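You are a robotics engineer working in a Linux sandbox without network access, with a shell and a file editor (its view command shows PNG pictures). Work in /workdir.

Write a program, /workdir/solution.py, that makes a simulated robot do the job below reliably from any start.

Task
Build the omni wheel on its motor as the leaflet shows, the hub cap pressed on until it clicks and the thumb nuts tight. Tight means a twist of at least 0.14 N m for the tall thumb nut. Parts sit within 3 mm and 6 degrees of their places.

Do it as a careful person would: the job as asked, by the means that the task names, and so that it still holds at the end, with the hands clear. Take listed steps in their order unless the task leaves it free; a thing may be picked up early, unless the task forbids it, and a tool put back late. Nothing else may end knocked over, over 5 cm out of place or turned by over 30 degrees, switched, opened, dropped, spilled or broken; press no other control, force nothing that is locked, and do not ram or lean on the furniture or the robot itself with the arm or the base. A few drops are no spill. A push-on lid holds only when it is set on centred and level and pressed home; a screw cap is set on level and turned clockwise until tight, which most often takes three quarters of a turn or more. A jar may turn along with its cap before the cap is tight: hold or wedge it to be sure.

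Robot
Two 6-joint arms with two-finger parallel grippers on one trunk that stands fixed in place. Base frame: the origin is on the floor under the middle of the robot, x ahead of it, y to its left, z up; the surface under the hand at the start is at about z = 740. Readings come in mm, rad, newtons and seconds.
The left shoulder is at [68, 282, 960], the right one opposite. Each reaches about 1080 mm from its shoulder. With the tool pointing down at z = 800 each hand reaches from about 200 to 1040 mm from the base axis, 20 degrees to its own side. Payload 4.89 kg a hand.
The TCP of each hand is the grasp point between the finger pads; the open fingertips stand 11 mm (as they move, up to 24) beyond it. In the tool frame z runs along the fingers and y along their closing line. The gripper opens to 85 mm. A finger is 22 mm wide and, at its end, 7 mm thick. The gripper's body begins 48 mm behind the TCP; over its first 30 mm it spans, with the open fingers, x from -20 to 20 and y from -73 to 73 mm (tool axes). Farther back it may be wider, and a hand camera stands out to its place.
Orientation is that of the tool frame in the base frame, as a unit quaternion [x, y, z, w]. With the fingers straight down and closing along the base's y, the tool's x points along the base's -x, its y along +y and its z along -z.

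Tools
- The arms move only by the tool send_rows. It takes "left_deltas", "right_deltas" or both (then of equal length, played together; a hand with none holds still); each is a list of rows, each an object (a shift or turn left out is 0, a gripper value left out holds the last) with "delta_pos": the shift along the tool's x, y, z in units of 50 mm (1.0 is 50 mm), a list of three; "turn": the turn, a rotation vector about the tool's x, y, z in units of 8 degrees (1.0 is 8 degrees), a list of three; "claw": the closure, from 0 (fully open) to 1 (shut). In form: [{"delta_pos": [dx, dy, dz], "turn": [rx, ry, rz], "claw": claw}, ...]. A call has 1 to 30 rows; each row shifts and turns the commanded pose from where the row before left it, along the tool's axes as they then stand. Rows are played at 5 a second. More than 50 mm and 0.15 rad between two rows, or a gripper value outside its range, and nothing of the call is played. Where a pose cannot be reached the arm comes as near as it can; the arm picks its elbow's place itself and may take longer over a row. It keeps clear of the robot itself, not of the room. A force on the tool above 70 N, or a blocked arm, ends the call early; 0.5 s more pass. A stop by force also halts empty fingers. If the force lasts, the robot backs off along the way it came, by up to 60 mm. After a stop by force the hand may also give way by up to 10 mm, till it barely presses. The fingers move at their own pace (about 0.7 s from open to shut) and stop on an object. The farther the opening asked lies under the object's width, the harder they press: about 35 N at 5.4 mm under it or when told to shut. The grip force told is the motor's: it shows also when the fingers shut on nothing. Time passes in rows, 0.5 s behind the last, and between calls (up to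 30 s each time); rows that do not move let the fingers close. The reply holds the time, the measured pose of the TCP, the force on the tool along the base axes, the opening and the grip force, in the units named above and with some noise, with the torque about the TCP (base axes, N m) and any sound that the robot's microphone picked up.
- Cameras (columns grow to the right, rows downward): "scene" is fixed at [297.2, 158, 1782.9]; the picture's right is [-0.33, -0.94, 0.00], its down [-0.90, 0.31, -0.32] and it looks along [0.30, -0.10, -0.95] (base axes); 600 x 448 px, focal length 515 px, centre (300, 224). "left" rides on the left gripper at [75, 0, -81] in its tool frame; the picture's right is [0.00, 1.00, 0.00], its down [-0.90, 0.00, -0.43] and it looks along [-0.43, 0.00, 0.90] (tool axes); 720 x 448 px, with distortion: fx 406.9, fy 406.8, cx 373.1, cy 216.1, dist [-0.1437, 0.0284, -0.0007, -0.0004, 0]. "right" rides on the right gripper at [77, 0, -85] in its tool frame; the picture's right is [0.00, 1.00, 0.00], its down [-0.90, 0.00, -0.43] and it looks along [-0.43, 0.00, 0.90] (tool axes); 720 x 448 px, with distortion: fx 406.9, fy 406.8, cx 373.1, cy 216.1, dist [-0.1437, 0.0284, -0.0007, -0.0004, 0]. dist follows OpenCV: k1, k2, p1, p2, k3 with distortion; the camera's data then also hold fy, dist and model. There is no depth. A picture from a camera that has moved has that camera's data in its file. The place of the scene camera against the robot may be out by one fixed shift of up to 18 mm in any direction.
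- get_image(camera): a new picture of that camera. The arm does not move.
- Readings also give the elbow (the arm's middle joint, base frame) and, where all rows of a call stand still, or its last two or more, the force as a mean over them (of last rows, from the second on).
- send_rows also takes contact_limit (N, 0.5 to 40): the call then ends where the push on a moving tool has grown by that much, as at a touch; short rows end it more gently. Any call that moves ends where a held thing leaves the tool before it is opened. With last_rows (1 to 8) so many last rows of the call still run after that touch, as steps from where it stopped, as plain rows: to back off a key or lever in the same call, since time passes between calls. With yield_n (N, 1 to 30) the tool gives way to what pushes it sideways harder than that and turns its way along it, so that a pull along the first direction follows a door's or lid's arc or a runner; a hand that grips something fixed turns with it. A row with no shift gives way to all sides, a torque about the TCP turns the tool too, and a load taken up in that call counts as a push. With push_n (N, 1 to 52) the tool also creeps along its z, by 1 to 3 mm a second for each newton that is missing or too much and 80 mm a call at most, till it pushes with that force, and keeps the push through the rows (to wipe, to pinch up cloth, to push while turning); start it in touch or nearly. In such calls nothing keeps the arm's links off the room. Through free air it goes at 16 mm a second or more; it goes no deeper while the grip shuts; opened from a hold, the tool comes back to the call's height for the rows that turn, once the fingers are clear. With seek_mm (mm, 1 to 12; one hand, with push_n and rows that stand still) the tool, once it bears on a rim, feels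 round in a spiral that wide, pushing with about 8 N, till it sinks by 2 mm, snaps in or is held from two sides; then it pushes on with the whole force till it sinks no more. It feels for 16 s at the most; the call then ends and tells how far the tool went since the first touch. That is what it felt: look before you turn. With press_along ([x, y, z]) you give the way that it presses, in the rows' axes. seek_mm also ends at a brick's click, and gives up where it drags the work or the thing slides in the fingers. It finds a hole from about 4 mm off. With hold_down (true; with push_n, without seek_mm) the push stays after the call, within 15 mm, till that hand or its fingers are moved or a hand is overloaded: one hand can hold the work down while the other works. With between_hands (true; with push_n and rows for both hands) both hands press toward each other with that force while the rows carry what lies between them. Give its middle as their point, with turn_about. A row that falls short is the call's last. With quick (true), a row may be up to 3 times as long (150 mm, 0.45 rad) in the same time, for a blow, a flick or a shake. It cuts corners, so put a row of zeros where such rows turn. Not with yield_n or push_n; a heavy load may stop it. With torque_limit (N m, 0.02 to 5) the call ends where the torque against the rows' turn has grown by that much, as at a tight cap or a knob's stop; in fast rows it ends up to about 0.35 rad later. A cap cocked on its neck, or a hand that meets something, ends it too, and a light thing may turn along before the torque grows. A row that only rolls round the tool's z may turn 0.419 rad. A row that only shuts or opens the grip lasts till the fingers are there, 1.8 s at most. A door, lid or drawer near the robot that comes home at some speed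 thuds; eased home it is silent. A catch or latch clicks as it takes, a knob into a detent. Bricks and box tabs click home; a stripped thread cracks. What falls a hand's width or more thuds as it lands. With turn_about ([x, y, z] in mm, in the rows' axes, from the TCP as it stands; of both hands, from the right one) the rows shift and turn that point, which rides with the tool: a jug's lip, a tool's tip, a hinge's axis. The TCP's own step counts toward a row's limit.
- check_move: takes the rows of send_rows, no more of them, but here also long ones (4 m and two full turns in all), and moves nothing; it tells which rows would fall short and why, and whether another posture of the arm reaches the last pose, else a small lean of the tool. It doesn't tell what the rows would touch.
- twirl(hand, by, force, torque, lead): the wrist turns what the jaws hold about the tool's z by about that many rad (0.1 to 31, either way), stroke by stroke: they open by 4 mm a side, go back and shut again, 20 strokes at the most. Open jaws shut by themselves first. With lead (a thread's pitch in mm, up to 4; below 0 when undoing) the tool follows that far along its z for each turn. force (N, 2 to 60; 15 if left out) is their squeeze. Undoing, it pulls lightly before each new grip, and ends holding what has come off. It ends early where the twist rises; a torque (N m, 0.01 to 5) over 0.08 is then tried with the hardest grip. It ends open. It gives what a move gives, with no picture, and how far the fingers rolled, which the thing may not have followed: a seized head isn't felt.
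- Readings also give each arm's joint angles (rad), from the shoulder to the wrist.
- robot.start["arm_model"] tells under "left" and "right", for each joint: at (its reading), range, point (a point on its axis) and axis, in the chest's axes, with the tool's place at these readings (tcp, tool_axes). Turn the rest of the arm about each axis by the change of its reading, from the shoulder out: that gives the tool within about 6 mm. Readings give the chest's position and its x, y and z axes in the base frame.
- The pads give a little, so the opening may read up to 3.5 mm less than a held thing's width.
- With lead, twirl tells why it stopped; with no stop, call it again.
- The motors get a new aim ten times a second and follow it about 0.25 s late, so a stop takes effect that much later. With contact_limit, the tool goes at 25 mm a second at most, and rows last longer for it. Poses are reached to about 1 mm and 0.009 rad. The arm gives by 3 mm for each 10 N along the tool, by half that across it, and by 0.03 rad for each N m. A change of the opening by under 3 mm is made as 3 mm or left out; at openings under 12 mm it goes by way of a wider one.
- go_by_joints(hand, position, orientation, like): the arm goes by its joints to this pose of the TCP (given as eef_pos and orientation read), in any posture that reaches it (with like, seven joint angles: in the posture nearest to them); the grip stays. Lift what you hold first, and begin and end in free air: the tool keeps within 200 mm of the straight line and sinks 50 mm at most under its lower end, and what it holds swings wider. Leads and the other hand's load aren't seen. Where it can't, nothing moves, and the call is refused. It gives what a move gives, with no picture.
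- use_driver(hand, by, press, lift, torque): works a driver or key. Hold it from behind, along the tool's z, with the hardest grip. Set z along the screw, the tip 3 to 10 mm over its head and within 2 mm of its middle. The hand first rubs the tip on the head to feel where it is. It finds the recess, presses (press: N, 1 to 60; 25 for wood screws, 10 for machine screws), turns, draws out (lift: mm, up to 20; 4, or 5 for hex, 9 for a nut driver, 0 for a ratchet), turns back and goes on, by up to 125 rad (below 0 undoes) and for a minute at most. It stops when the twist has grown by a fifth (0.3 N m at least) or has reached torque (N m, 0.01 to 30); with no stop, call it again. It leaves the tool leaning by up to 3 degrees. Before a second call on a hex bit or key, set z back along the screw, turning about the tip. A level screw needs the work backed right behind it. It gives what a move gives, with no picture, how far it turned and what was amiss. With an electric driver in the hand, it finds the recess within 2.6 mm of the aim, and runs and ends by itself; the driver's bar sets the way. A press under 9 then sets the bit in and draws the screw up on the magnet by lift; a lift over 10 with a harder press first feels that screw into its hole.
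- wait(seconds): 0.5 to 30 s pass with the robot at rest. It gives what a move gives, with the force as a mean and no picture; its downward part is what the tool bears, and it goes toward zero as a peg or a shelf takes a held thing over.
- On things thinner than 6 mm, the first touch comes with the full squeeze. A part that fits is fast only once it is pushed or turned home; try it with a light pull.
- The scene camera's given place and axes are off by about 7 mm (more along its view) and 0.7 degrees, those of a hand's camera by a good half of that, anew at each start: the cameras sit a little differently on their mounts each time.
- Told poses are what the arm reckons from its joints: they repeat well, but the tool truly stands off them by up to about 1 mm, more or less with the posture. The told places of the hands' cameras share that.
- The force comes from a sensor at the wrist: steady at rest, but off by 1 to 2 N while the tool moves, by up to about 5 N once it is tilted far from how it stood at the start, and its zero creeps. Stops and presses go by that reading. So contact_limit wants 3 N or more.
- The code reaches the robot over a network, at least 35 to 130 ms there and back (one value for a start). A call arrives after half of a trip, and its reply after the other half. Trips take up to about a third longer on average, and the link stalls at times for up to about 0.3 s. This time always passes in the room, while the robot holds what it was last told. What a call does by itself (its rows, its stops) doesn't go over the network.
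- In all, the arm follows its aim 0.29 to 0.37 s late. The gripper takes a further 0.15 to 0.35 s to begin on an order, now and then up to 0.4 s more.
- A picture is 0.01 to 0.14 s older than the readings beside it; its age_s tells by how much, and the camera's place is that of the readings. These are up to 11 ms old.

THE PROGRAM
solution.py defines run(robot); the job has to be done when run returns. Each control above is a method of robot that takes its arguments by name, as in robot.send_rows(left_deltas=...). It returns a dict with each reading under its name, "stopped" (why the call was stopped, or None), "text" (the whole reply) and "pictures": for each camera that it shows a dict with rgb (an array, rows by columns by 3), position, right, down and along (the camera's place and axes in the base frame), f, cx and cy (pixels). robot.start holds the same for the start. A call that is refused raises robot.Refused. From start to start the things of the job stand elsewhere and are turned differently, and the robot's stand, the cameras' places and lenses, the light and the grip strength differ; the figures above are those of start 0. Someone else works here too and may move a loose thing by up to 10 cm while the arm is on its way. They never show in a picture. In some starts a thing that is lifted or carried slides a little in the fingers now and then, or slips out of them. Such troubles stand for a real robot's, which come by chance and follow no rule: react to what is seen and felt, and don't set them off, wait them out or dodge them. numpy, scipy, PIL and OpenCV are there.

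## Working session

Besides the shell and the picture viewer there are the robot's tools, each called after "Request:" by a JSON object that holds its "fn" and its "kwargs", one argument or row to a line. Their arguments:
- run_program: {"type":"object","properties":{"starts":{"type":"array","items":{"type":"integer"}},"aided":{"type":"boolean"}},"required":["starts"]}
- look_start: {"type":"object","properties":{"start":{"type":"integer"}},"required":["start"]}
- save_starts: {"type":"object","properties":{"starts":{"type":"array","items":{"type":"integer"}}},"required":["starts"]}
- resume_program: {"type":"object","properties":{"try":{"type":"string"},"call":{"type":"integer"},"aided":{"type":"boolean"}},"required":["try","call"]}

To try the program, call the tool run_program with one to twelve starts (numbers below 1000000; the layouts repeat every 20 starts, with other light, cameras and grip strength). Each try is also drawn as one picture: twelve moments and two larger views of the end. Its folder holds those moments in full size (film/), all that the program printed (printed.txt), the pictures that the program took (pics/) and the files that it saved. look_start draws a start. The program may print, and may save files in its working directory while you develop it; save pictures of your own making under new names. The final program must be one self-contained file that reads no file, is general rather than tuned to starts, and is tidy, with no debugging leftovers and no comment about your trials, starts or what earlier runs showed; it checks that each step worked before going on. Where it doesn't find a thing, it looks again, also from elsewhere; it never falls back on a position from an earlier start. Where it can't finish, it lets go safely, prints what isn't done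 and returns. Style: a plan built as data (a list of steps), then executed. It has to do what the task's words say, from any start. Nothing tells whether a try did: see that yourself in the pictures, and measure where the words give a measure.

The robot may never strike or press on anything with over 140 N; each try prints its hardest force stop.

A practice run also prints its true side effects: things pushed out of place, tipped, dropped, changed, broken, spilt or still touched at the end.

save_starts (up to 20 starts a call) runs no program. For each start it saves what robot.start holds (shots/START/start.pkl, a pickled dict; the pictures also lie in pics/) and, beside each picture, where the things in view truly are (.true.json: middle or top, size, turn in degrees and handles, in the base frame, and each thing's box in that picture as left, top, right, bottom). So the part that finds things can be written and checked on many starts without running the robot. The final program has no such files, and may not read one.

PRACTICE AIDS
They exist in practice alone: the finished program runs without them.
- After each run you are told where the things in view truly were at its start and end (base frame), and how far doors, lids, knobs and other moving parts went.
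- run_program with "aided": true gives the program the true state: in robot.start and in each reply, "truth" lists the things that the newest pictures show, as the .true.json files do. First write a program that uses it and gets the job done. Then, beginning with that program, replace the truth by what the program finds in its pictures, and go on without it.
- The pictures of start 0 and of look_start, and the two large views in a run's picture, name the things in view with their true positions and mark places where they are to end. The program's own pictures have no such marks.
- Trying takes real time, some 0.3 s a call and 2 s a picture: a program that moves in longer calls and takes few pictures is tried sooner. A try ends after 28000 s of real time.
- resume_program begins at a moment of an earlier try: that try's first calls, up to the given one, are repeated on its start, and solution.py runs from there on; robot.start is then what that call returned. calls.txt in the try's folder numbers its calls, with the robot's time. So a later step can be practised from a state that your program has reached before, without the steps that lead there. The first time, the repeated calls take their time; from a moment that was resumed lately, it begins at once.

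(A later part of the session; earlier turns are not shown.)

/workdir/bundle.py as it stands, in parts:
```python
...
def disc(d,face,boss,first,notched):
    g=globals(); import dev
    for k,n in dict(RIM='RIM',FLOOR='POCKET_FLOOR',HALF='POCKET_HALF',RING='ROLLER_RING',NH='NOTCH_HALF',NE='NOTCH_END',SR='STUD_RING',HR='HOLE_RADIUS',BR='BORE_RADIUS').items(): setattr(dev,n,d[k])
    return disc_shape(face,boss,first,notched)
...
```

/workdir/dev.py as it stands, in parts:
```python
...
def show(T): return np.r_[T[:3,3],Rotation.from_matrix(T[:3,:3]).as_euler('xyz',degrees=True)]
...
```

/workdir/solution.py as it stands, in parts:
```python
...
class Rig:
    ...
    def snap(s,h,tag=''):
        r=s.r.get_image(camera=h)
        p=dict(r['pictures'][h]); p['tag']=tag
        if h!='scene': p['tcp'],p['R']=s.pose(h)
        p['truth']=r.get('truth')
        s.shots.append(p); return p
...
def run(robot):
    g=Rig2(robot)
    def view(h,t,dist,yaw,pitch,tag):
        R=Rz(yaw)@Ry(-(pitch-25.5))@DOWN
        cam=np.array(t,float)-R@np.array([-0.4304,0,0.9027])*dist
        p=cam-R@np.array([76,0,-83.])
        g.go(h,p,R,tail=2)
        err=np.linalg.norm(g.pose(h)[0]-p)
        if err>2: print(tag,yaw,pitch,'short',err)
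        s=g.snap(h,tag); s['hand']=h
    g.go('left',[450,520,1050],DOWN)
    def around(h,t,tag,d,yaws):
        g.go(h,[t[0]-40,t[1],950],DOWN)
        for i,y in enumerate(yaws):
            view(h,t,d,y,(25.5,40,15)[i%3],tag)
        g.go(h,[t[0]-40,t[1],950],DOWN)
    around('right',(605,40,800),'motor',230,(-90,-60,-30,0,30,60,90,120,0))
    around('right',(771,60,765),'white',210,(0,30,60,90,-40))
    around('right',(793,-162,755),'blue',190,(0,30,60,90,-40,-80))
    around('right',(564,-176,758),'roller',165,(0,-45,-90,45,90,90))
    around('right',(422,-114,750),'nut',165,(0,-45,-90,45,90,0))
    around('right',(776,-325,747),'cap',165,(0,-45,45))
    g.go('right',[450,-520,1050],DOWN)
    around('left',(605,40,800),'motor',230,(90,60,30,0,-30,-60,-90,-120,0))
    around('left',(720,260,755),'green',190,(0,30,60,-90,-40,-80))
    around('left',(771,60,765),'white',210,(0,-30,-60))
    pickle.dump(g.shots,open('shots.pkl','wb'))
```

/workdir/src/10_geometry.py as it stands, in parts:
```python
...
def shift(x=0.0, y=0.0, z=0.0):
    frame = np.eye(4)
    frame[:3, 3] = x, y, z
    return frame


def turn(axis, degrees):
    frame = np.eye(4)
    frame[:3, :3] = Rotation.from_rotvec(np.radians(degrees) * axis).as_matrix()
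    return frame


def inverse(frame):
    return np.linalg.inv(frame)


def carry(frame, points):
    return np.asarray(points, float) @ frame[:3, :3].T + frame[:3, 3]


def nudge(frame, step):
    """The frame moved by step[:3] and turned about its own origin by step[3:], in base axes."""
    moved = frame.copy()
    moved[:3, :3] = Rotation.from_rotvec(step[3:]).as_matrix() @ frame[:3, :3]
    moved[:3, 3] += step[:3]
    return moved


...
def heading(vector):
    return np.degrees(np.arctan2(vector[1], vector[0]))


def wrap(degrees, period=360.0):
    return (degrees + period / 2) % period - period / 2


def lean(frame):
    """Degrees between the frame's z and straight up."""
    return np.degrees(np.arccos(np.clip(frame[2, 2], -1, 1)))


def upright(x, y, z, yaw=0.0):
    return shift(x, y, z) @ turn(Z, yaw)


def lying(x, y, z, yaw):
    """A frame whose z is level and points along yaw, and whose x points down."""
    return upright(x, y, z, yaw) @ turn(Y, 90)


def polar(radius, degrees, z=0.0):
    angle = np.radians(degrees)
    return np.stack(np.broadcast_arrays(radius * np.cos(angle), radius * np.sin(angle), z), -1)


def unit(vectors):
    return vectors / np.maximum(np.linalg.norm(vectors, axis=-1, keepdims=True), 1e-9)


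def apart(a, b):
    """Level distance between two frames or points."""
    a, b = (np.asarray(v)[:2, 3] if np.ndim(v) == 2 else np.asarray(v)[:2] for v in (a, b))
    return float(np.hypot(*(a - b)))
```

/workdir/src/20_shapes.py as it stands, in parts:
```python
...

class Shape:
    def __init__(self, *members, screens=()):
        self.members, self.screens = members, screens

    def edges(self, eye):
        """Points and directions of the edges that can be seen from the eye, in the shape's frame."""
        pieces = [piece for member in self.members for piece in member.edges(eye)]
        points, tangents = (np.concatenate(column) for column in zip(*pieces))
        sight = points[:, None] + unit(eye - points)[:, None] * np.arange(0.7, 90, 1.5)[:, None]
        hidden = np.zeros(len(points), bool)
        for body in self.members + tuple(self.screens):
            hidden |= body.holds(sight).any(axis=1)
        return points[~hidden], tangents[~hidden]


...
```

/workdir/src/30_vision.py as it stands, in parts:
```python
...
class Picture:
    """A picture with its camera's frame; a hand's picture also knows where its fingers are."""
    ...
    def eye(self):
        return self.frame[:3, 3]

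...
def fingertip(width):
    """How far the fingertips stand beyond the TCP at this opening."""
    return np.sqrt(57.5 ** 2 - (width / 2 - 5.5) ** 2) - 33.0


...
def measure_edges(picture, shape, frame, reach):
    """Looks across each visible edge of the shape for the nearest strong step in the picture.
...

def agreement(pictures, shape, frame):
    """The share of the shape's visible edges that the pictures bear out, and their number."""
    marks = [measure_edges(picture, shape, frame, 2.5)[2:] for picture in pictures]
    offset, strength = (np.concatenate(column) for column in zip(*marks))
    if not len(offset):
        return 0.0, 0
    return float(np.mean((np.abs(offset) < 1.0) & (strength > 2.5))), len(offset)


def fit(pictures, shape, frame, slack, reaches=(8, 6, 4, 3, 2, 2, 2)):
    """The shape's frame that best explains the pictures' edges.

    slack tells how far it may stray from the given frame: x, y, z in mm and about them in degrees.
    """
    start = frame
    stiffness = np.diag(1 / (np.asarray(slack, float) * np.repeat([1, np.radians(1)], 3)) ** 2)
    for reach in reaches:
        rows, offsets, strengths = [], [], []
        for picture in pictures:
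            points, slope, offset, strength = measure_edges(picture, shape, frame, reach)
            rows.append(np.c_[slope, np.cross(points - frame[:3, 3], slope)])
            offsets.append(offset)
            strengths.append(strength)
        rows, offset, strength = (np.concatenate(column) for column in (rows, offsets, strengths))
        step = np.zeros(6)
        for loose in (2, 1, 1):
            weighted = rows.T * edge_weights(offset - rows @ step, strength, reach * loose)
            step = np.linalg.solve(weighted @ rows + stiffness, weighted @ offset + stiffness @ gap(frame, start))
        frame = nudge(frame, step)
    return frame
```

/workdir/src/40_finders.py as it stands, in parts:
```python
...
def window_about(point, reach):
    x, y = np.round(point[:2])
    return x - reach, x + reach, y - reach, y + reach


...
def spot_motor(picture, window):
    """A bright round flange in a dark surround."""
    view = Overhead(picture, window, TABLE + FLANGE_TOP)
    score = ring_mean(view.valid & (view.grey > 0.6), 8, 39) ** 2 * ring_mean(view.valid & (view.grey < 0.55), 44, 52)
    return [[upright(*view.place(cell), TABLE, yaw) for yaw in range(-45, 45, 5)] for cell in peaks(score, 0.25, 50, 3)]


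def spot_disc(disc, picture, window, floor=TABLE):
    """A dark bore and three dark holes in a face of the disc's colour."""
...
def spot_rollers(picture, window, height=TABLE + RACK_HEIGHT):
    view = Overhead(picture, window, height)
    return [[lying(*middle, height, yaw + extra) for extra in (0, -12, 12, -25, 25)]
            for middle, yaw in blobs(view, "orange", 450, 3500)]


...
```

View /workdir/tmp/f0.png

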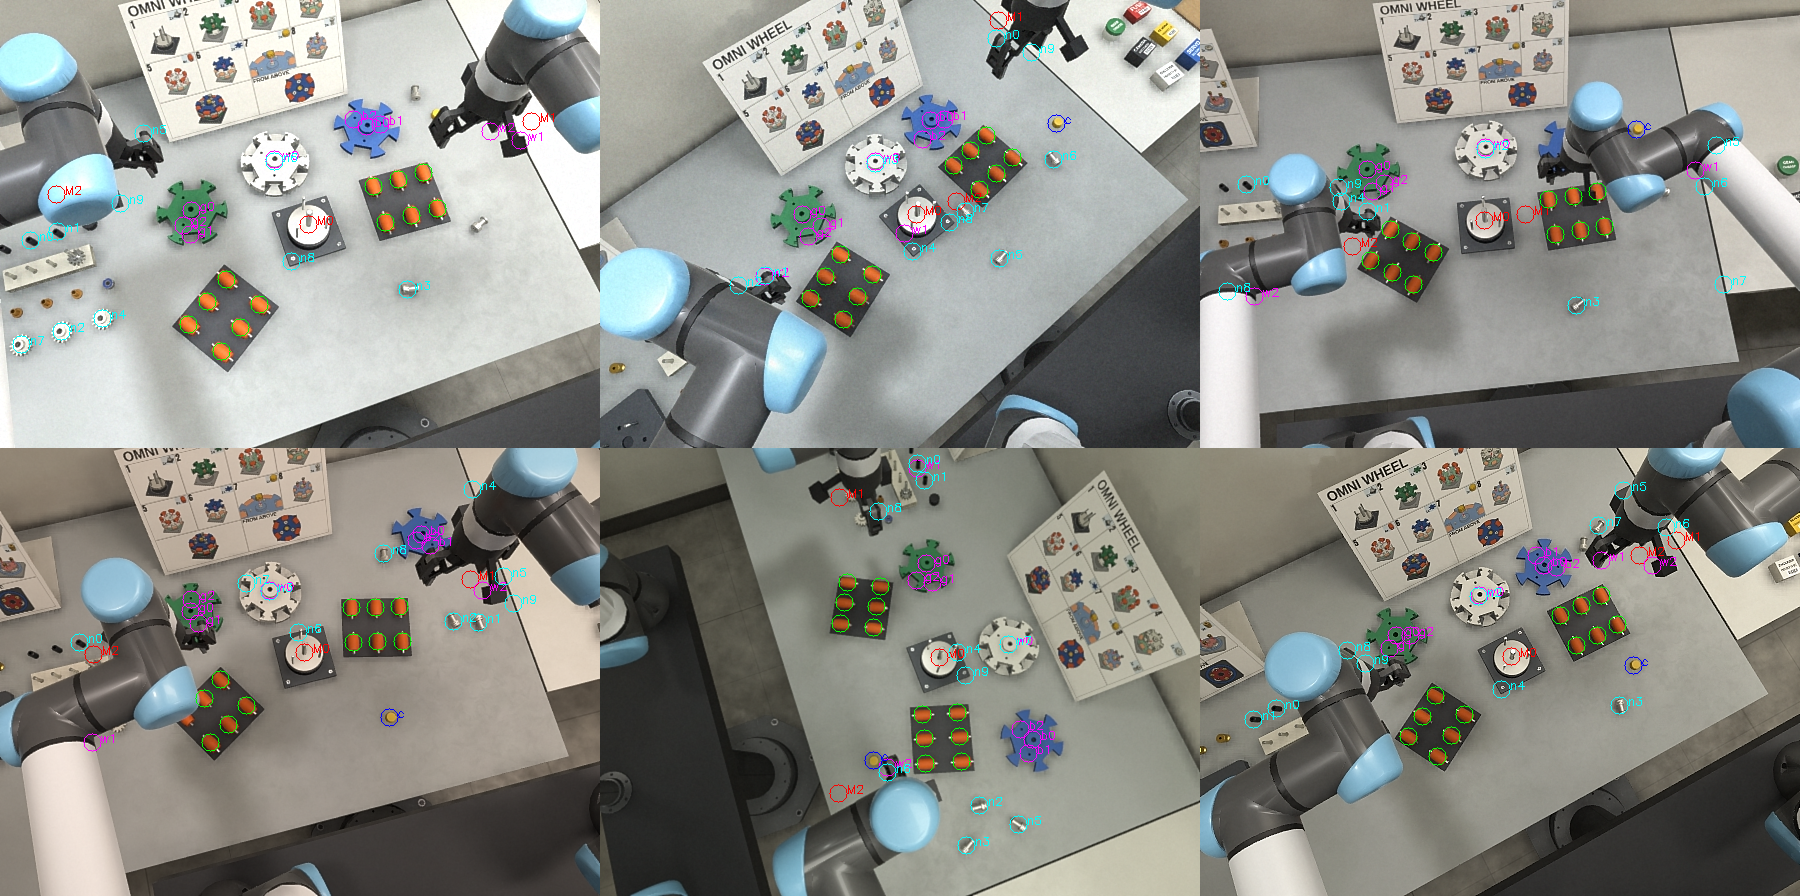

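View /workdir/tmp/f1.png

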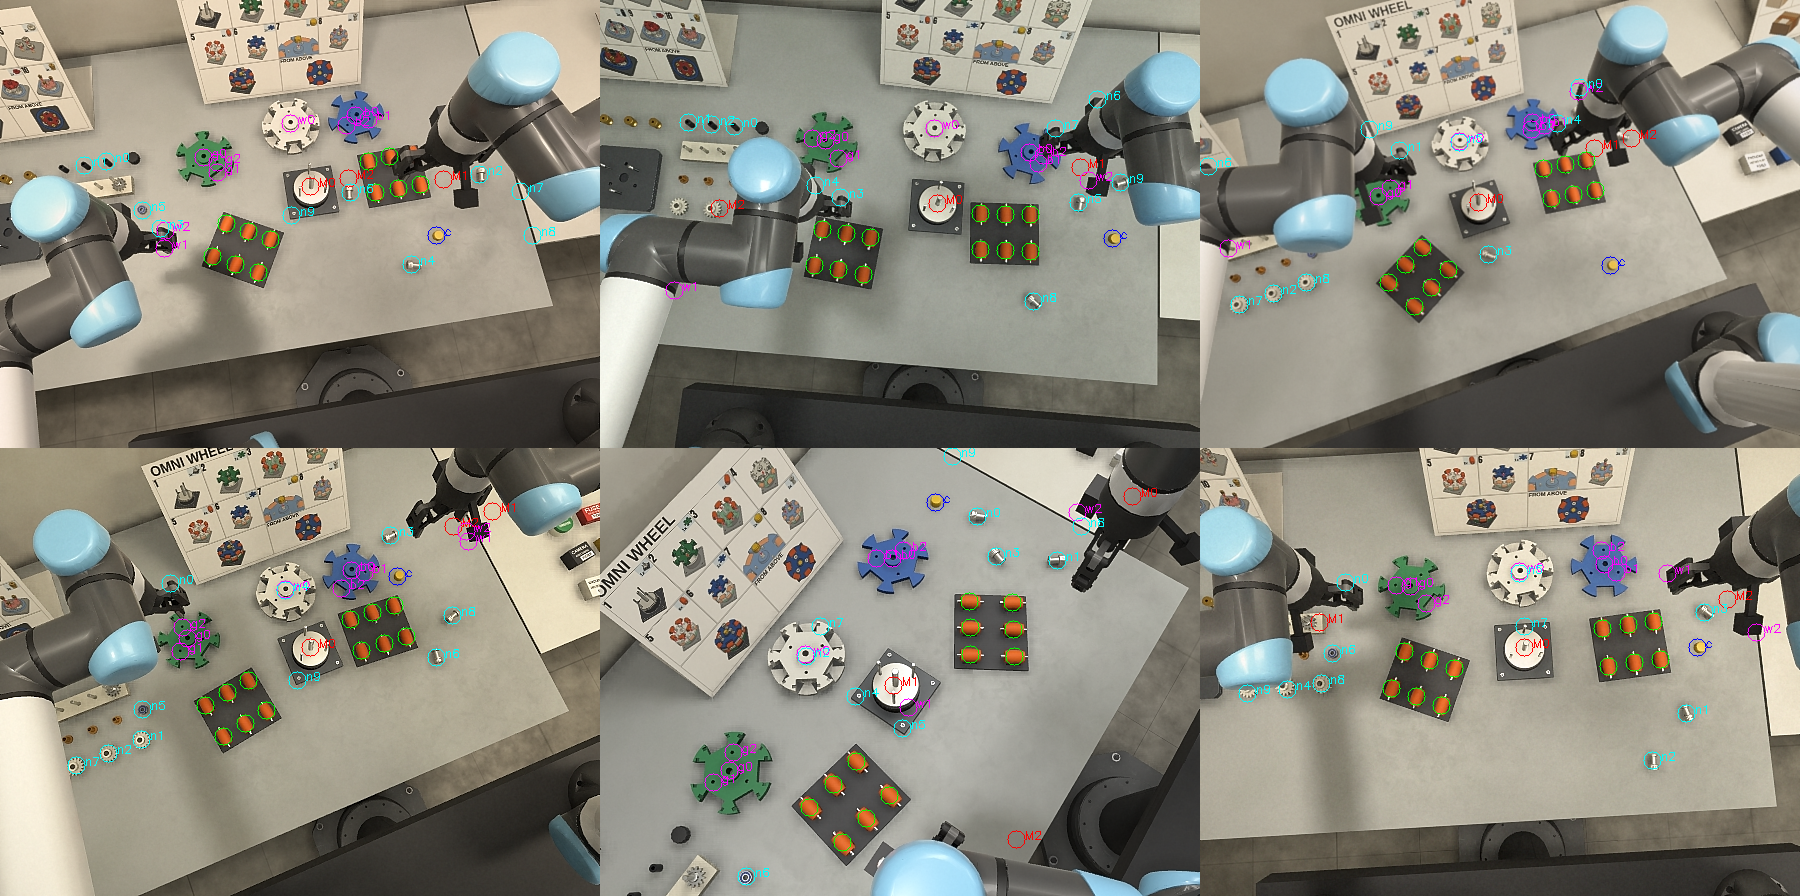

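```bash
cd /workdir; python3 - <<'EOF'
s=open('/workdir/src/20_shapes.py').read()
s=s.replace('''class Shape:''','''class Screen:
    """Another part, at its frame, that only hides things."""

    def __init__(self, shape, frame):
        self.body, self.back = shape.members[0], inverse(frame)

    def holds(self, points):
        return self.body.holds(carry(self.back, points))


class Shape:''')
s=s.replace('''        self.members, self.screens = members, screens
''','''        self.members, self.screens = members, tuple(screens)

    def behind(self, screens):
        return Shape(*self.members, screens=self.screens + tuple(screens))
''').replace('self.members + tuple(self.screens)','self.members + self.screens')
open('/workdir/src/20_shapes.py','w').write(s)
EOF
cat > src/50_arm.py <<'EOF'
# ---------------------------------------------------------------- the arms

DOWN = turn(Y, 180)
LENS = shift(76, 0, -83) @ turn(Z, 90) @ turn(X, -25.5)
OPEN = 85.0


class Trouble(Exception):
    """A try at a step went wrong; the step is begun anew from what can be seen."""


def pointing_down(point, yaw, pitch=0.0):
    """A tool frame with its camera behind the heading yaw, and the fingers swung ahead by pitch."""
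    return upright(*point, yaw) @ turn(Y, -pitch) @ DOWN


def tool_yaw(frame):
    return wrap(heading(frame[:3, 1]) - 90)


def raised(frame, rise):
    return shift(z=rise) @ frame


def between(start, goal, share):
    """A tool frame part of the way; it rolls through yaw 0, so that the wrist stays in its range."""
    yaws = tool_yaw(start), tool_yaw(goal)
    first, last = turn(Z, -yaws[0]) @ start, turn(Z, -yaws[1]) @ goal
    frame = turn(Z, np.interp(share, (0, 1), yaws)) @ nudge(first, share * gap(first, last))
    frame[:3, 3] = start[:3, 3] + share * (goal[:3, 3] - start[:3, 3])
    return frame


def row_between(start, goal):
    local = gap(np.eye(4), inverse(start) @ goal)
    return {"delta_pos": (local[:3] / 50).tolist(), "turn": (np.degrees(local[3:]) / 8).tolist()}


class Arm:
    def __init__(self, robot, readings, name):
        self.robot, self.readings, self.name = robot, readings, name
        self.base = np.add(readings["chest position"], readings["arm_model"][name]["point"][0])
        self.side = np.sign(self.base[1])
        self.bias, self.mount, self.motor = np.zeros(3), np.eye(4), None
        self.aim = self.frame
        self.parked = False

    @property
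    def frame(self):
        frame = shift(*(self.readings[self.name + "_eef_pos"] + self.bias))
        frame[:3, :3] = Rotation.from_quat(self.readings[self.name + "_orientation"]).as_matrix()
        return frame

    @property
    def width(self):
        return self.readings[self.name + "_width"]

    @property
    def force(self):
        return np.array(self.readings[self.name + "_ft_force"], float)

    def azimuth(self, point):
        return heading(np.subtract(point[:2], self.base[:2]))

    def spare(self, frame):
        """How much farther the arm could stretch at this tool frame; below 0 it is out of reach."""
        wrist = frame[:3, 3] - 242 * frame[:3, 2] - self.base
        outward = np.sqrt(max(wrist[0] ** 2 + wrist[1] ** 2 - 127 ** 2, 1.0))
        upward = -frame[2, 2]
        ahead = frame[:2, 2] @ unit(wrist[:2])
        link = 100 * unit(np.array([upward, ahead]))
        stretch = np.hypot(outward - link[0], wrist[2] - link[1])
        roll = abs(wrap(tool_yaw(frame) - self.azimuth(wrist + self.base)))
        return min(815 - stretch, stretch - 170, 150 - roll, 150 - abs(tool_yaw(frame)))

    def call(self, control, **arguments):
        reply = getattr(self.robot, control)(**arguments)
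        self.readings.update(reply)
        if reply["stopped"]:
            self.aim = self.frame
        return reply["stopped"]

    def send(self, rows, **options):
        """Plays rows; gives why they were stopped, if they were."""
        for first in range(0, len(rows), 30):
            stopped = self.call("send_rows", **{self.name + "_deltas": rows[first:first + 30]}, **options)
            if stopped:
                return stopped
        return None

    def follow(self, goals, pace, rest=0, **options):
        rows, length = [], 0.0
        for goal in goals:
            start = self.aim
            distance = np.linalg.norm(goal[:3, 3] - start[:3, 3])
            swing = abs(tool_yaw(goal) - tool_yaw(start)) + np.degrees(np.linalg.norm(goal[:3, 2] - start[:3, 2]))
            count = max(1, int(np.ceil(max(distance / pace, swing / 7.5) - 1e-6)))
            way = [between(start, goal, share) for share in np.linspace(0, 1, count + 1)]
            rows += [row_between(a, b) for a, b in zip(way, way[1:])]
            self.aim, length = goal, length + distance
        stopped = self.send(rows + [{}] * rest, **options)
        miss = gap(self.aim, self.frame)
        if np.linalg.norm(miss[:3]) > 6:
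            self.aim = self.frame
        elif length > 40 and not options:
            self.aim = nudge(self.aim, 0.5 * miss)
        return stopped

    def move(self, *goals, pace=42.0, rest=1):
        """Goes through these tool frames in free air."""
        self.parked = False
        stopped = self.follow(goals, pace, rest)
        if stopped:
            raise Trouble(stopped)
        if np.linalg.norm(gap(self.frame, goals[-1])[:3]) > 6:
            raise Trouble(f"the {self.name} arm fell short")

    def feel(self, goal, limit, pace=3.0):
        """Goes slowly to the goal; true if something pushed back with limit newtons first."""
        stopped = self.follow([goal], pace, contact_limit=limit)
        if stopped and "as much as was asked" not in stopped:
            raise Trouble(stopped)
        return bool(stopped)

    def settle(self, goal, tolerance, tries=8):
        """Nudges the tool until it reads within tolerance (mm along the goal's axes) of the goal."""
        for _ in range(tries):
            miss = gap(self.frame, goal)
            if (np.abs(miss[:3] @ goal[:3, :3]) <= tolerance).all() and np.linalg.norm(miss[3:]) < 0.008:
                return
            self.move(nudge(self.aim, 0.8 * miss))

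    def grip(self, width):
        self.send([{"claw": float(np.clip(1 - width / OPEN, 0, 1))}])

    def look(self):
        data = self.robot.get_image(camera=self.name)["pictures"][self.name]
        return Picture(data, self.frame, self.width, self.mount)

    def viewpoint(self, point, yaw, distance, slant=25.5):
        """A tool frame in reach whose camera looks at the point, as near to the wish as can be."""
        outward = self.azimuth(point)
        for way, pitch in [(yaw, slant)] + [(outward, pitch) for pitch in range(int(slant), 60, 4)]:
            frame = pointing_down((0, 0, 0), way, pitch - 25.5)
            frame[:3, 3] = point - carry(frame @ LENS, distance * Z)
            if self.spare(frame) > 5:
                return frame
        raise Trouble(f"the {self.name} hand cannot look there")


EOF
cat > src/60_cell.py <<'EOF'
# ---------------------------------------------------------------- the work cell

FREE = (20, 20, 20, 5, 5, 10)
LEVEL = (20, 20, 20, 0.1, 0.1, 10)
WIDE = (12, 10, 8, 6, 4, 3, 2, 2, 2)


def best_fit(pictures, shape, guesses, slack, reaches=(8, 6, 4, 3, 2, 2, 2), keep=3):
    """The best borne-out frame near any of the guesses, with its agreement."""
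    if len(guesses) > keep:
        guesses = [fit(pictures, shape, guess, slack, reaches[:3]) for guess in guesses]
        guesses = sorted(guesses, key=lambda guess: -agreement(pictures, shape, guess))[:keep]
    frames = [fit(pictures, shape, guess, slack, reaches) for guess in guesses]
    return max(((frame, agreement(pictures, shape, frame)) for frame in frames), key=lambda entry: entry[1])


class Cell:
    def __init__(self, robot):
        self.robot = robot
        readings = dict(robot.start)
        self.arms = [Arm(robot, readings, name) for name in ("left", "right")]
        self.motor = None
        self.laid = {}
        self.seated = {GREEN: {}, WHITE: {}, BLUE: {}}

    def scene(self):
        return Picture(self.robot.get_image(camera="scene")["pictures"]["scene"])

    def travel(self, arm, goal, hang=25.0):
        """Up, across and down to the goal; hang is how far hand and load reach below the TCP."""
        for other in self.arms:
            if other is not arm:
                self.park(other)
        start = arm.aim
        floor = TABLE + 55
        if self.motor is None or self.passes(start, goal, self.motor, 110 + 2 * hang):
            floor = TABLE + 150
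        height = max(floor + hang, min(start[2, 3], goal[2, 3]))
        way = []
        for end in (start, goal):
            top = raised(end, max(0.0, height - end[2, 3]))
            while arm.spare(top) < 4 and apart(top, end) < 120:
                top = shift(*polar(-5, arm.azimuth(top[:3, 3]))) @ top
            way.append(top)
        arm.move(*way, goal)

    @staticmethod
    def passes(start, goal, thing, distance):
        return min(apart(between(start, goal, share), thing) for share in np.linspace(0, 1, 20)) < distance

    def park(self, arm):
        if not arm.parked:
            goal = pointing_down((400, 560 * arm.side, TABLE + 280), 0)
            top = raised(arm.aim, max(0.0, TABLE + 200 - arm.aim[2, 3]))
            while arm.spare(top) < 4 and apart(top, arm.aim) < 120:
                top = shift(*polar(-5, arm.azimuth(top[:3, 3]))) @ top
            arm.move(top, goal, pace=49)
            arm.parked = True

    def view(self, arm, point, yaw, distance, slant=25.5):
        self.travel(arm, arm.viewpoint(np.asarray(point, float), yaw, distance, slant))
        return arm.look()

    def nearest_arm(self, point):
        return min(self.arms, key=lambda arm: apart(arm.base, point))


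def motor_in(picture, window):
    for guesses in spot_motor(picture, window):
        frame, share = best_fit([picture], MOTOR, guesses, LEVEL, WIDE)
        frame = fit([picture], MOTOR, frame, FREE)
        if agreement([picture], MOTOR, frame) > 0.6:
            return frame
    return None


def hand_eye(pictures, seen):
    """The camera's offset from its told place, and the motor's frame, from several sightings."""
    local = [inverse(picture.frame) @ frame for picture, frame in zip(pictures, seen)]
    noise = np.array([0.25, 0.25, 0.3, 0.004, 0.004, 0.002])

    def unpack(values):
        return nudge(np.eye(4), values[:6]), upright(*values[6:])

    def misses(values):
        mount, motor = unpack(values)
        gaps = [gap(picture.told @ mount @ frame, motor) / noise for picture, frame in zip(pictures, local)]
        return np.r_[np.ravel(gaps), (values[8] - TABLE) / 0.3, values[:3] / 15, values[3:6] / 0.03]

    first = np.r_[np.zeros(6), seen[0][:3, 3], heading(seen[0][:3, 0])]
    return unpack(optimize.least_squares(misses, first, loss="soft_l1", x_scale="jac").x)


def reading_bias(pictures):
    """The level offset between the told camera places and the told tool places."""
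    rows = np.concatenate([np.c_[picture.tool[:3, :3], np.eye(3)[:, :2]] for picture in pictures])
    offsets = np.concatenate([picture.told[:3, 3] - picture.tool[:3, 3] for picture in pictures])
    return np.r_[np.linalg.lstsq(rows, offsets, rcond=None)[0][3:], 0.0]


def calibrate(cell, arm):
    """Learns how the hand's camera sits, and where the motor stands, by looking at it from all round."""
    if cell.motor is None:
        hints = [guesses[0] for guesses in spot_motor(cell.scene(), WORK_AREA)]
    else:
        hints = [cell.motor]
    for hint in hints:
        first = cell.view(arm, hint[:3, 3] + 45 * Z, 0, 310, 20)
        motor = motor_in(first, window_about(hint[:3, 3], 200))
        if motor is not None:
            break
    else:
        raise Trouble("the motor is not to be seen")
    pictures, seen = [first], [motor]
    for yaw, slant, distance in ((-85, 25, 235), (0, 42, 245), (85, 25, 235), (40, 12, 225)):
        picture = cell.view(arm, motor[:3, 3] + 45 * Z, -arm.side * yaw, distance, slant)
        frame = motor_in(picture, window_about(motor[:3, 3], 90))
        if frame is None:
            raise Trouble("the motor was lost from sight")
        pictures.append(picture)
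        seen.append(frame @ turn(Z, 90 * np.round(wrap(heading(motor[:3, 0]) - heading(frame[:3, 0])) / 90)))
    arm.mount, motor = hand_eye(pictures, seen)
    for picture in pictures:
        picture.frame = picture.told @ arm.mount
    angle = max(range(-60, 60, 2), key=lambda angle: agreement(pictures[1:], ROTOR, motor @ turn(Z, angle), 2.0))
    arm.motor = fit(pictures, ROTOR, motor @ turn(Z, angle), (0.02, 0.02, 0.02, 0.01, 0.01, 3), (3, 2, 2))
    bias = reading_bias(pictures)
    arm.bias, arm.aim = arm.bias + bias, shift(*bias) @ arm.aim
    cell.motor = arm.motor
    note(arm.name, "mount", arm.mount, "motor", motor, "rotor", arm.motor, "bias", bias, [agreement([p], MOTOR, motor) for p in pictures])


EOF
python3 - <<'EOF'
s=open('/workdir/src/30_vision.py').read()
a=s.index('def agreement'); b=s.index('def fit(')
s=s[:a]+'''def agreement(pictures, shape, frame, near=1.0):
    """The share of the shape's visible edges that the pictures bear out to within near pixels."""
    marks = [measure_edges(picture, shape, frame, 1.5 + near)[2:] for picture in pictures]
    offset, strength = (np.concatenate(column) for column in zip(*marks))
    return np.sum((np.abs(offset) < near) & (strength > 2.5)) / max(len(offset), 40)


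'''+s[b:]
open('/workdir/src/30_vision.py','w').write(s)
EOF
cat > debug.py <<'EOF'
import pickle, time, traceback
np.set_printoptions(precision=2,suppress=True,linewidth=220)
DBG={'robot':None,'n':0,'shots':[], 't0':time.time()}
def note(*a):
    out=[]
    for v in a:
        if isinstance(v,np.ndarray) and v.shape==(4,4): v=np.r_[v[:3,3],Rotation.from_matrix(v[:3,:3]).as_euler('xyz',degrees=True)]
        elif isinstance(v,(list,tuple)) and len(v) and all(isinstance(x,(float,np.floating)) for x in v): v=np.array(v)
        elif isinstance(v,(float,np.floating)): v=round(float(v),2)
        out.append(v)
    print(f"[c{DBG['n']} p{len(DBG['shots'])-1}]",*out)
class Spy:
    def __init__(s,r): s.r=r; s.start=r.start; s.Refused=r.Refused
    def __getattr__(s,name):
        f=getattr(s.r,name)
        def g(**k):
            DBG['n']+=1; rep=f(**k)
            if name!='get_image':
                snd=[l for l in rep['text'].split('\n') if not re.match(r'(time|left_|right_|chest|left joints|right joints)',l)]
                if snd: note('   >>',name,' | '.join(snd)[:330].replace('the force on the tool changed by as much as was asked; the commanded pose now lies on the row\'s line, as far along as the tool got','touch'))
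            return rep
        return g
_Pinit=Picture.__init__
def _init(self,data,tool=None,width=None,mount=np.eye(4)):
    _Pinit(self,data,tool,width,mount)
    d=dict(data); d['rgb']=cv2.imencode('.png',np.asarray(data['rgb']))[1]
    DBG['shots'].append((d,tool,width,mount,DBG['n']))
Picture.__init__=_init
def dump(cell=None):
    pickle.dump(DBG['shots'],open('shots.pkl','wb'))
    print('real time',round(time.time()-DBG['t0']),'cpu',round(time.process_time()))
EOF
cat >> dev.py <<'EOF'
def note(*a): print(*[show(v) if isinstance(v,np.ndarray) and v.shape==(4,4) else v for v in a])
class Shots:
    def __init__(s,run):
        import os
        d=[x for x in sorted(glob.glob('/workdir/runs/*')) if os.path.basename(x).startswith(run)][0]
        s.S=pickle.load(open(d+'/shots.pkl','rb'))
    def __len__(s): return len(s.S)
    def __getitem__(s,i):
        d,tool,w,m,n=s.S[i]; d=dict(d); d['rgb']=cv2.imdecode(d['rgb'],1); return Picture(d,tool,w,m)
EOF
cat > src/70_skills.py <<'EOF'
# ---------------------------------------------------------------- discs

def choose_grasp(arm, grasps):
    """The grasp in reach that needs the least roll away from straight out."""
    grasps = [grasp for grasp in grasps if arm.spare(grasp) > 1]
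    if not grasps:
        raise Trouble(f"out of the {arm.name} arm's reach")
    return min(grasps, key=lambda grasp: abs(tool_yaw(grasp) - arm.azimuth(grasp[:3, 3])) + 30 * lean(grasp @ DOWN))


def take(cell, arm, grasp, width, opening, above=42.0):
    """Comes down on the grasp and shuts the fingers on a thing of that width."""
    arm.grip(opening)
    cell.travel(arm, raised(grasp, above))
    if arm.feel(raised(grasp, 5), 6, pace=5):
        raise Trouble("the fingers met something on their way down")
    arm.settle(raised(grasp, 5), 0.7)
    arm.feel(nudge(arm.aim, gap(raised(grasp, 5), grasp)), 6, pace=1.5)
    note("at grasp", gap(arm.frame, grasp)[:3], arm.force)
    if abs(arm.frame[2, 3] - grasp[2, 3]) > 2:
        raise Trouble("the fingers met something on their way down")
    arm.grip(0)
    note("gripped", arm.width, arm.readings[arm.name + "_grasp_force"], arm.force)
    if not width - 4 < arm.width < width + 1.5:
        raise Trouble("the fingers did not get hold of it")
    return arm.frame


def disc_in(disc, picture, window):
    for guesses in spot_disc(disc, picture, window):
        frame, share = best_fit([picture], disc.shape, guesses, FREE)
        if share > 0.6:
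            return frame
    return None


def fit_disc(cell, disc):
    hint = spot_disc(disc, cell.scene(), WORK_AREA)[0][0]
    arm = cell.nearest_arm(hint)
    picture = cell.view(arm, hint[:3, 3] + disc.face * Z, arm.azimuth(hint[:3, 3]), 230)
    frame = disc_in(disc, picture, window_about(hint[:3, 3], 180))
    note(disc.name, frame, agreement([picture], disc.shape, frame))
    height = disc.face + 1.0 + fingertip(2 * BOSS_RADIUS)
    frame = fit([picture], disc.shape, upright(*frame[:2, 3], arm.motor[2, 3], heading(frame[:3, 0])), (5, 5, .1, .05, .05, 3))
    grasp = choose_grasp(arm, [frame @ pointing_down((0, 0, height), yaw, pitch)
                               for yaw in range(0, 360, 60) for pitch in (0, 3, 6)])
    held = inverse(take(cell, arm, grasp, 2 * BOSS_RADIUS, 50)) @ frame
    arm.move(raised(arm.aim, 15), pace=8)
    seat = min((arm.motor @ upright(0, 0, disc.level, angle) for angle in STUD_ANGLES),
               key=lambda seat: abs(tool_yaw(seat @ inverse(held)) - arm.azimuth(seat[:3, 3])))
    clear = SHAFT_TOP - disc.level
    cell.travel(arm, raised(seat, clear + 10) @ inverse(held), hang=height)
    picture = arm.look()
    frame = fit([picture], disc.shape, picture.tool @ held, FREE, WIDE)
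    note("held was", held, "is", inverse(picture.tool) @ frame, agreement([picture], disc.shape, frame))
    held = inverse(picture.tool) @ frame
    goal = seat @ inverse(held)
    arm.move(raised(goal, clear + 2))
    arm.settle(raised(goal, clear + 2), (0.4, 0.4, 0.8))
    note("settled", gap(arm.frame, raised(goal, clear + 2)), arm.force)
    for drop in (4, 4, 4, 4, 4, 8, 8, 8, 8, 8, 8, 8, 8):
        left = arm.frame[2, 3] - goal[2, 3]
        hit = arm.feel(raised(arm.aim, -min(drop, left + 1)), 12, pace=2)
        note("down", gap(arm.frame, goal)[:3], arm.force, arm.readings[arm.name + "_ft_torque"], hit)
        if hit or left < drop:
            break
    arm.look()
    arm.grip(42)
    arm.move(raised(arm.aim, clear + 20), pace=15)
    arm.grip(OPEN)
    picture = cell.view(arm, seat[:3, 3] + disc.face * Z, 0, 220)
    frame = fit([picture], disc.shape.behind([]), seat, FREE, WIDE)
    note("laid", inverse(seat) @ frame, agreement([picture], disc.shape, frame))
    cell.laid[disc] = frame


# ---------------------------------------------------------------- rollers

def lay_roller(cell, disc, pocket):
    hints = [g[0] for g in spot_rollers(cell.scene(), WORK_AREA) if apart(g[0], cell.motor) > 110]
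    side = 1 if disc is GREEN else -1
    hint = max(hints, key=lambda hint: side * hint[1, 3] - 3000 * (hint[0, 3] > 850))
    arm = cell.nearest_arm(hint)
    arm.grip(OPEN)
    yaw = arm.azimuth(hint[:3, 3]) + wrap(heading(hint[:3, 2]) + 90 - arm.azimuth(hint[:3, 3]), 180)
    picture = cell.view(arm, hint[:3, 3], yaw, 190)
    guesses = min(spot_rollers(picture, window_about(hint[:3, 3], 130)), key=lambda g: apart(g[0], hint))
    frame, share = best_fit([picture], ROLLER, guesses, (9, 9, 9, 0.5, 0.5, 15))
    note("roller", frame[:3, 3], heading(frame[:3, 2]), share)
    frame = fit([picture], ROLLER, lying(*frame[:2, 3], arm.motor[2, 3] + RACK_HEIGHT, heading(frame[:3, 2])), (3, 3, .05, .1, .1, 5))
    height = AXLE_RADIUS + 0.4 + fingertip(2 * ROLLER_HALF)
    grasp = choose_grasp(arm, [pointing_down(frame[:3, 3] + height * Z, heading(frame[:3, 2]) + side) for side in (-90, 90)])
    held = inverse(take(cell, arm, grasp, 2 * ROLLER_HALF, 48)) @ frame
    arm.move(raised(arm.aim, 15), pace=8)
    seat = cell.laid[disc] @ disc.seat(pocket)
    place = choose_grasp(arm, [pointing_down(seat[:3, 3] + height * Z, heading(seat[:3, 2]) + side) for side in (-90, 90)])
    cell.travel(arm, raised(place, 20), hang=40)
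    picture = arm.look()
    frame = fit([picture], ROLLER, picture.tool @ held, (3, 3, 3, 0.5, 0.5, 2))
    note("held was", held[:3, 3], "is", (inverse(picture.tool) @ frame)[:3, 3], (inverse(picture.tool) @ frame)[:3, 2], agreement([picture], ROLLER, frame))
    held = inverse(picture.tool) @ frame
    base = cell.laid[disc]
    screens = [Screen(ROLLER, disc.seat(i)) for i in cell.seated[disc]] + [Screen(ROLLER, inverse(base) @ frame)]
    base = fit([picture], disc.shape.behind(screens), base, (2, 2, 0.5, 0.1, 0.1, 1))
    note("disc now", inverse(cell.laid[disc]) @ base, agreement([picture], disc.shape.behind(screens), base))
    seat = base @ disc.seat(pocket)
    goal = turn(Z, wrap(heading(seat[:3, 2]) - heading((place @ held)[:3, 2]), 180)) @ place
    goal[:3, 3] = seat[:3, 3] - goal[:3, :3] @ held[:3, 3]
    over = raised(goal, NOTCH_SINK + AXLE_RADIUS + 1.5)
    arm.move(over, pace=8)
    arm.settle(over, (0.5, 0.3, 0.7))
    note("settled", gap(arm.frame, over)[:3] @ over[:3, :3])
    hit = arm.feel(raised(arm.aim, goal[2, 3] - arm.frame[2, 3]), 4, pace=1)
    note("down", gap(arm.frame, goal)[:3] @ over[:3, :3], arm.force, hit)
    arm.grip(45)
    arm.move(raised(arm.aim, 12), pace=6)
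    arm.grip(OPEN)
    arm.move(raised(arm.aim, 40))
    picture = arm.look()
    frame = fit([picture], ROLLER, seat, (3, 3, 3, 3, 3, 3))
    note("seated", (inverse(base @ disc.seat(pocket)) @ frame), agreement([picture], ROLLER, frame))
    cell.seated[disc][pocket] = True


EOF
cat > main_t.py <<'EOF'
def run(robot):
    cell = Cell(Spy(robot))
    try:
        for arm in cell.arms: cell.park(arm)
        for arm in cell.arms[::-1]: calibrate(cell, arm)
        fit_disc(cell, GREEN)
        for i in range(2): lay_roller(cell, GREEN, i)
    except Exception: print(traceback.format_exc())
    dump()
EOF
cat > mk.sh <<'EOF'
cd /workdir; cat src/*.py debug.py ${1:-main_t.py} > solution.py; python3 -c "import ast;ast.parse(open('solution.py').read())"; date
EOF
sh mk.sh
```

```text
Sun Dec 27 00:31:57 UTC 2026
```

Request:
{"fn": "run_program", "kwargs": {
  "starts": [0]
}}

```text
start 0: the program ran to its end; ended at 56 s after 25 calls; force stops 0; side effects: none; picture: runs/006_start0/film.png
truly, at the start (base frame, mm): wheel disc middle [720.0, 260.0, 753.0], turned -74.0 degrees; wheel disc middle [771.0, 60.0, 758.0], turned -170.0 degrees; wheel disc middle [793.0, -162.0, 750.0], turned 180.0 degrees; wheel roller middle [420.0, 277.0, 758.0], turned 124.0 degrees; wheel roller middle [452.0, 229.0, 758.0], turned 124.0 degrees; wheel roller middle [484.0, 182.0, 758.0], turned 124.0 degrees; wheel roller middle [490.0, 324.0, 758.0], turned 124.0 degrees; wheel roller middle [522.0, 277.0, 758.0], turned 124.0 degrees; wheel roller middle [554.0, 229.0, 758.0], turned 124.0 degrees; wheel roller middle [566.0, -119.0, 758.0], turned 87.0 degrees; wheel roller middle [564.0, -176.0, 758.0], turned 87.0 degrees; wheel roller middle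 [561.0, -233.0, 758.0], turned 87.0 degrees; wheel roller middle [650.0, -122.0, 758.0], turned 87.0 degrees; wheel roller middle [647.0, -179.0, 758.0], turned 87.0 degrees; wheel roller middle [645.0, -236.0, 758.0], turned 87.0 degrees; hub cap middle [776.0, -325.0, 747.0], turned 1.0 degrees
truly, at the end (base frame, mm): wheel disc middle [720.0, 260.0, 753.0], turned -74.0 degrees; wheel disc middle [771.0, 60.0, 758.0], turned -170.0 degrees; wheel disc middle [793.0, -162.0, 750.0], turned 180.0 degrees; wheel roller middle [420.0, 277.0, 758.0], turned 124.0 degrees; wheel roller middle [452.0, 229.0, 758.0], turned 124.0 degrees; wheel roller middle [484.0, 182.0, 758.0], turned 124.0 degrees; wheel roller middle [554.0, 229.0, 758.0], turned 124.0 degrees; wheel roller middle [566.0, -119.0, 758.0], turned 87.0 degrees; wheel roller middle [564.0, -176.0, 758.0], turned 87.0 degrees; wheel roller middle [561.0, -233.0, 758.0], turned 87.0 degrees; wheel roller middle [650.0, -122.0, 758.0], turned 87.0 degrees; wheel roller middle [647.0, -179.0, 758.0], turned 87.0 degrees; wheel roller middle [645.0, -236.0, 758.0], turned 87.0 degrees; hub cap middle [776.0, -325.0, 747.0], turned 1.0 degrees; tall thumb nut middle [842.0, -300.0, 750.0], turned -18.0 degrees; tall thumb nut middle [422.0, -114.0, 750.0], turned -101.0 degrees
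[c13 p5] right mount [ 0.49  1.13 -1.87 -0.16  0.37  0.04] motor [604.8   40.4  739.9    0.     0.    -0.18] rotor [604.82  40.41 739.9   -0.     0.01  -0.17] bias [-0.12  0.73  0.  ] [0.96 0.97 0.79 0.96 0.98]
[c24 p10] left mount [  0.83   2.55 -13.74   0.37  -0.21   0.29] motor [604.32  39.86 740.05   0.     0.     0.02] rotor [604.32  39.86 740.05  -0.     0.    -0.05] bias [-0.77 -0.02  0.  ] [0.97 0.93 0.86 0.95 0.95]
Traceback (most recent call last):
  File "solution.py", line 929, in run
    fit_disc(cell, GREEN)
    ~~~~~~~~^^^^^^^^^^^^^
  File "solution.py", line 806, in fit_disc
    hint = spot_disc(disc, cell.scene(), WORK_AREA)[0][0]
           ~~~~~~~~~~~~~~~~~~~~~~~~~~~~~~~~~~~~~~~~^^^
IndexError: list index out of range

real time 72 cpu 7
```

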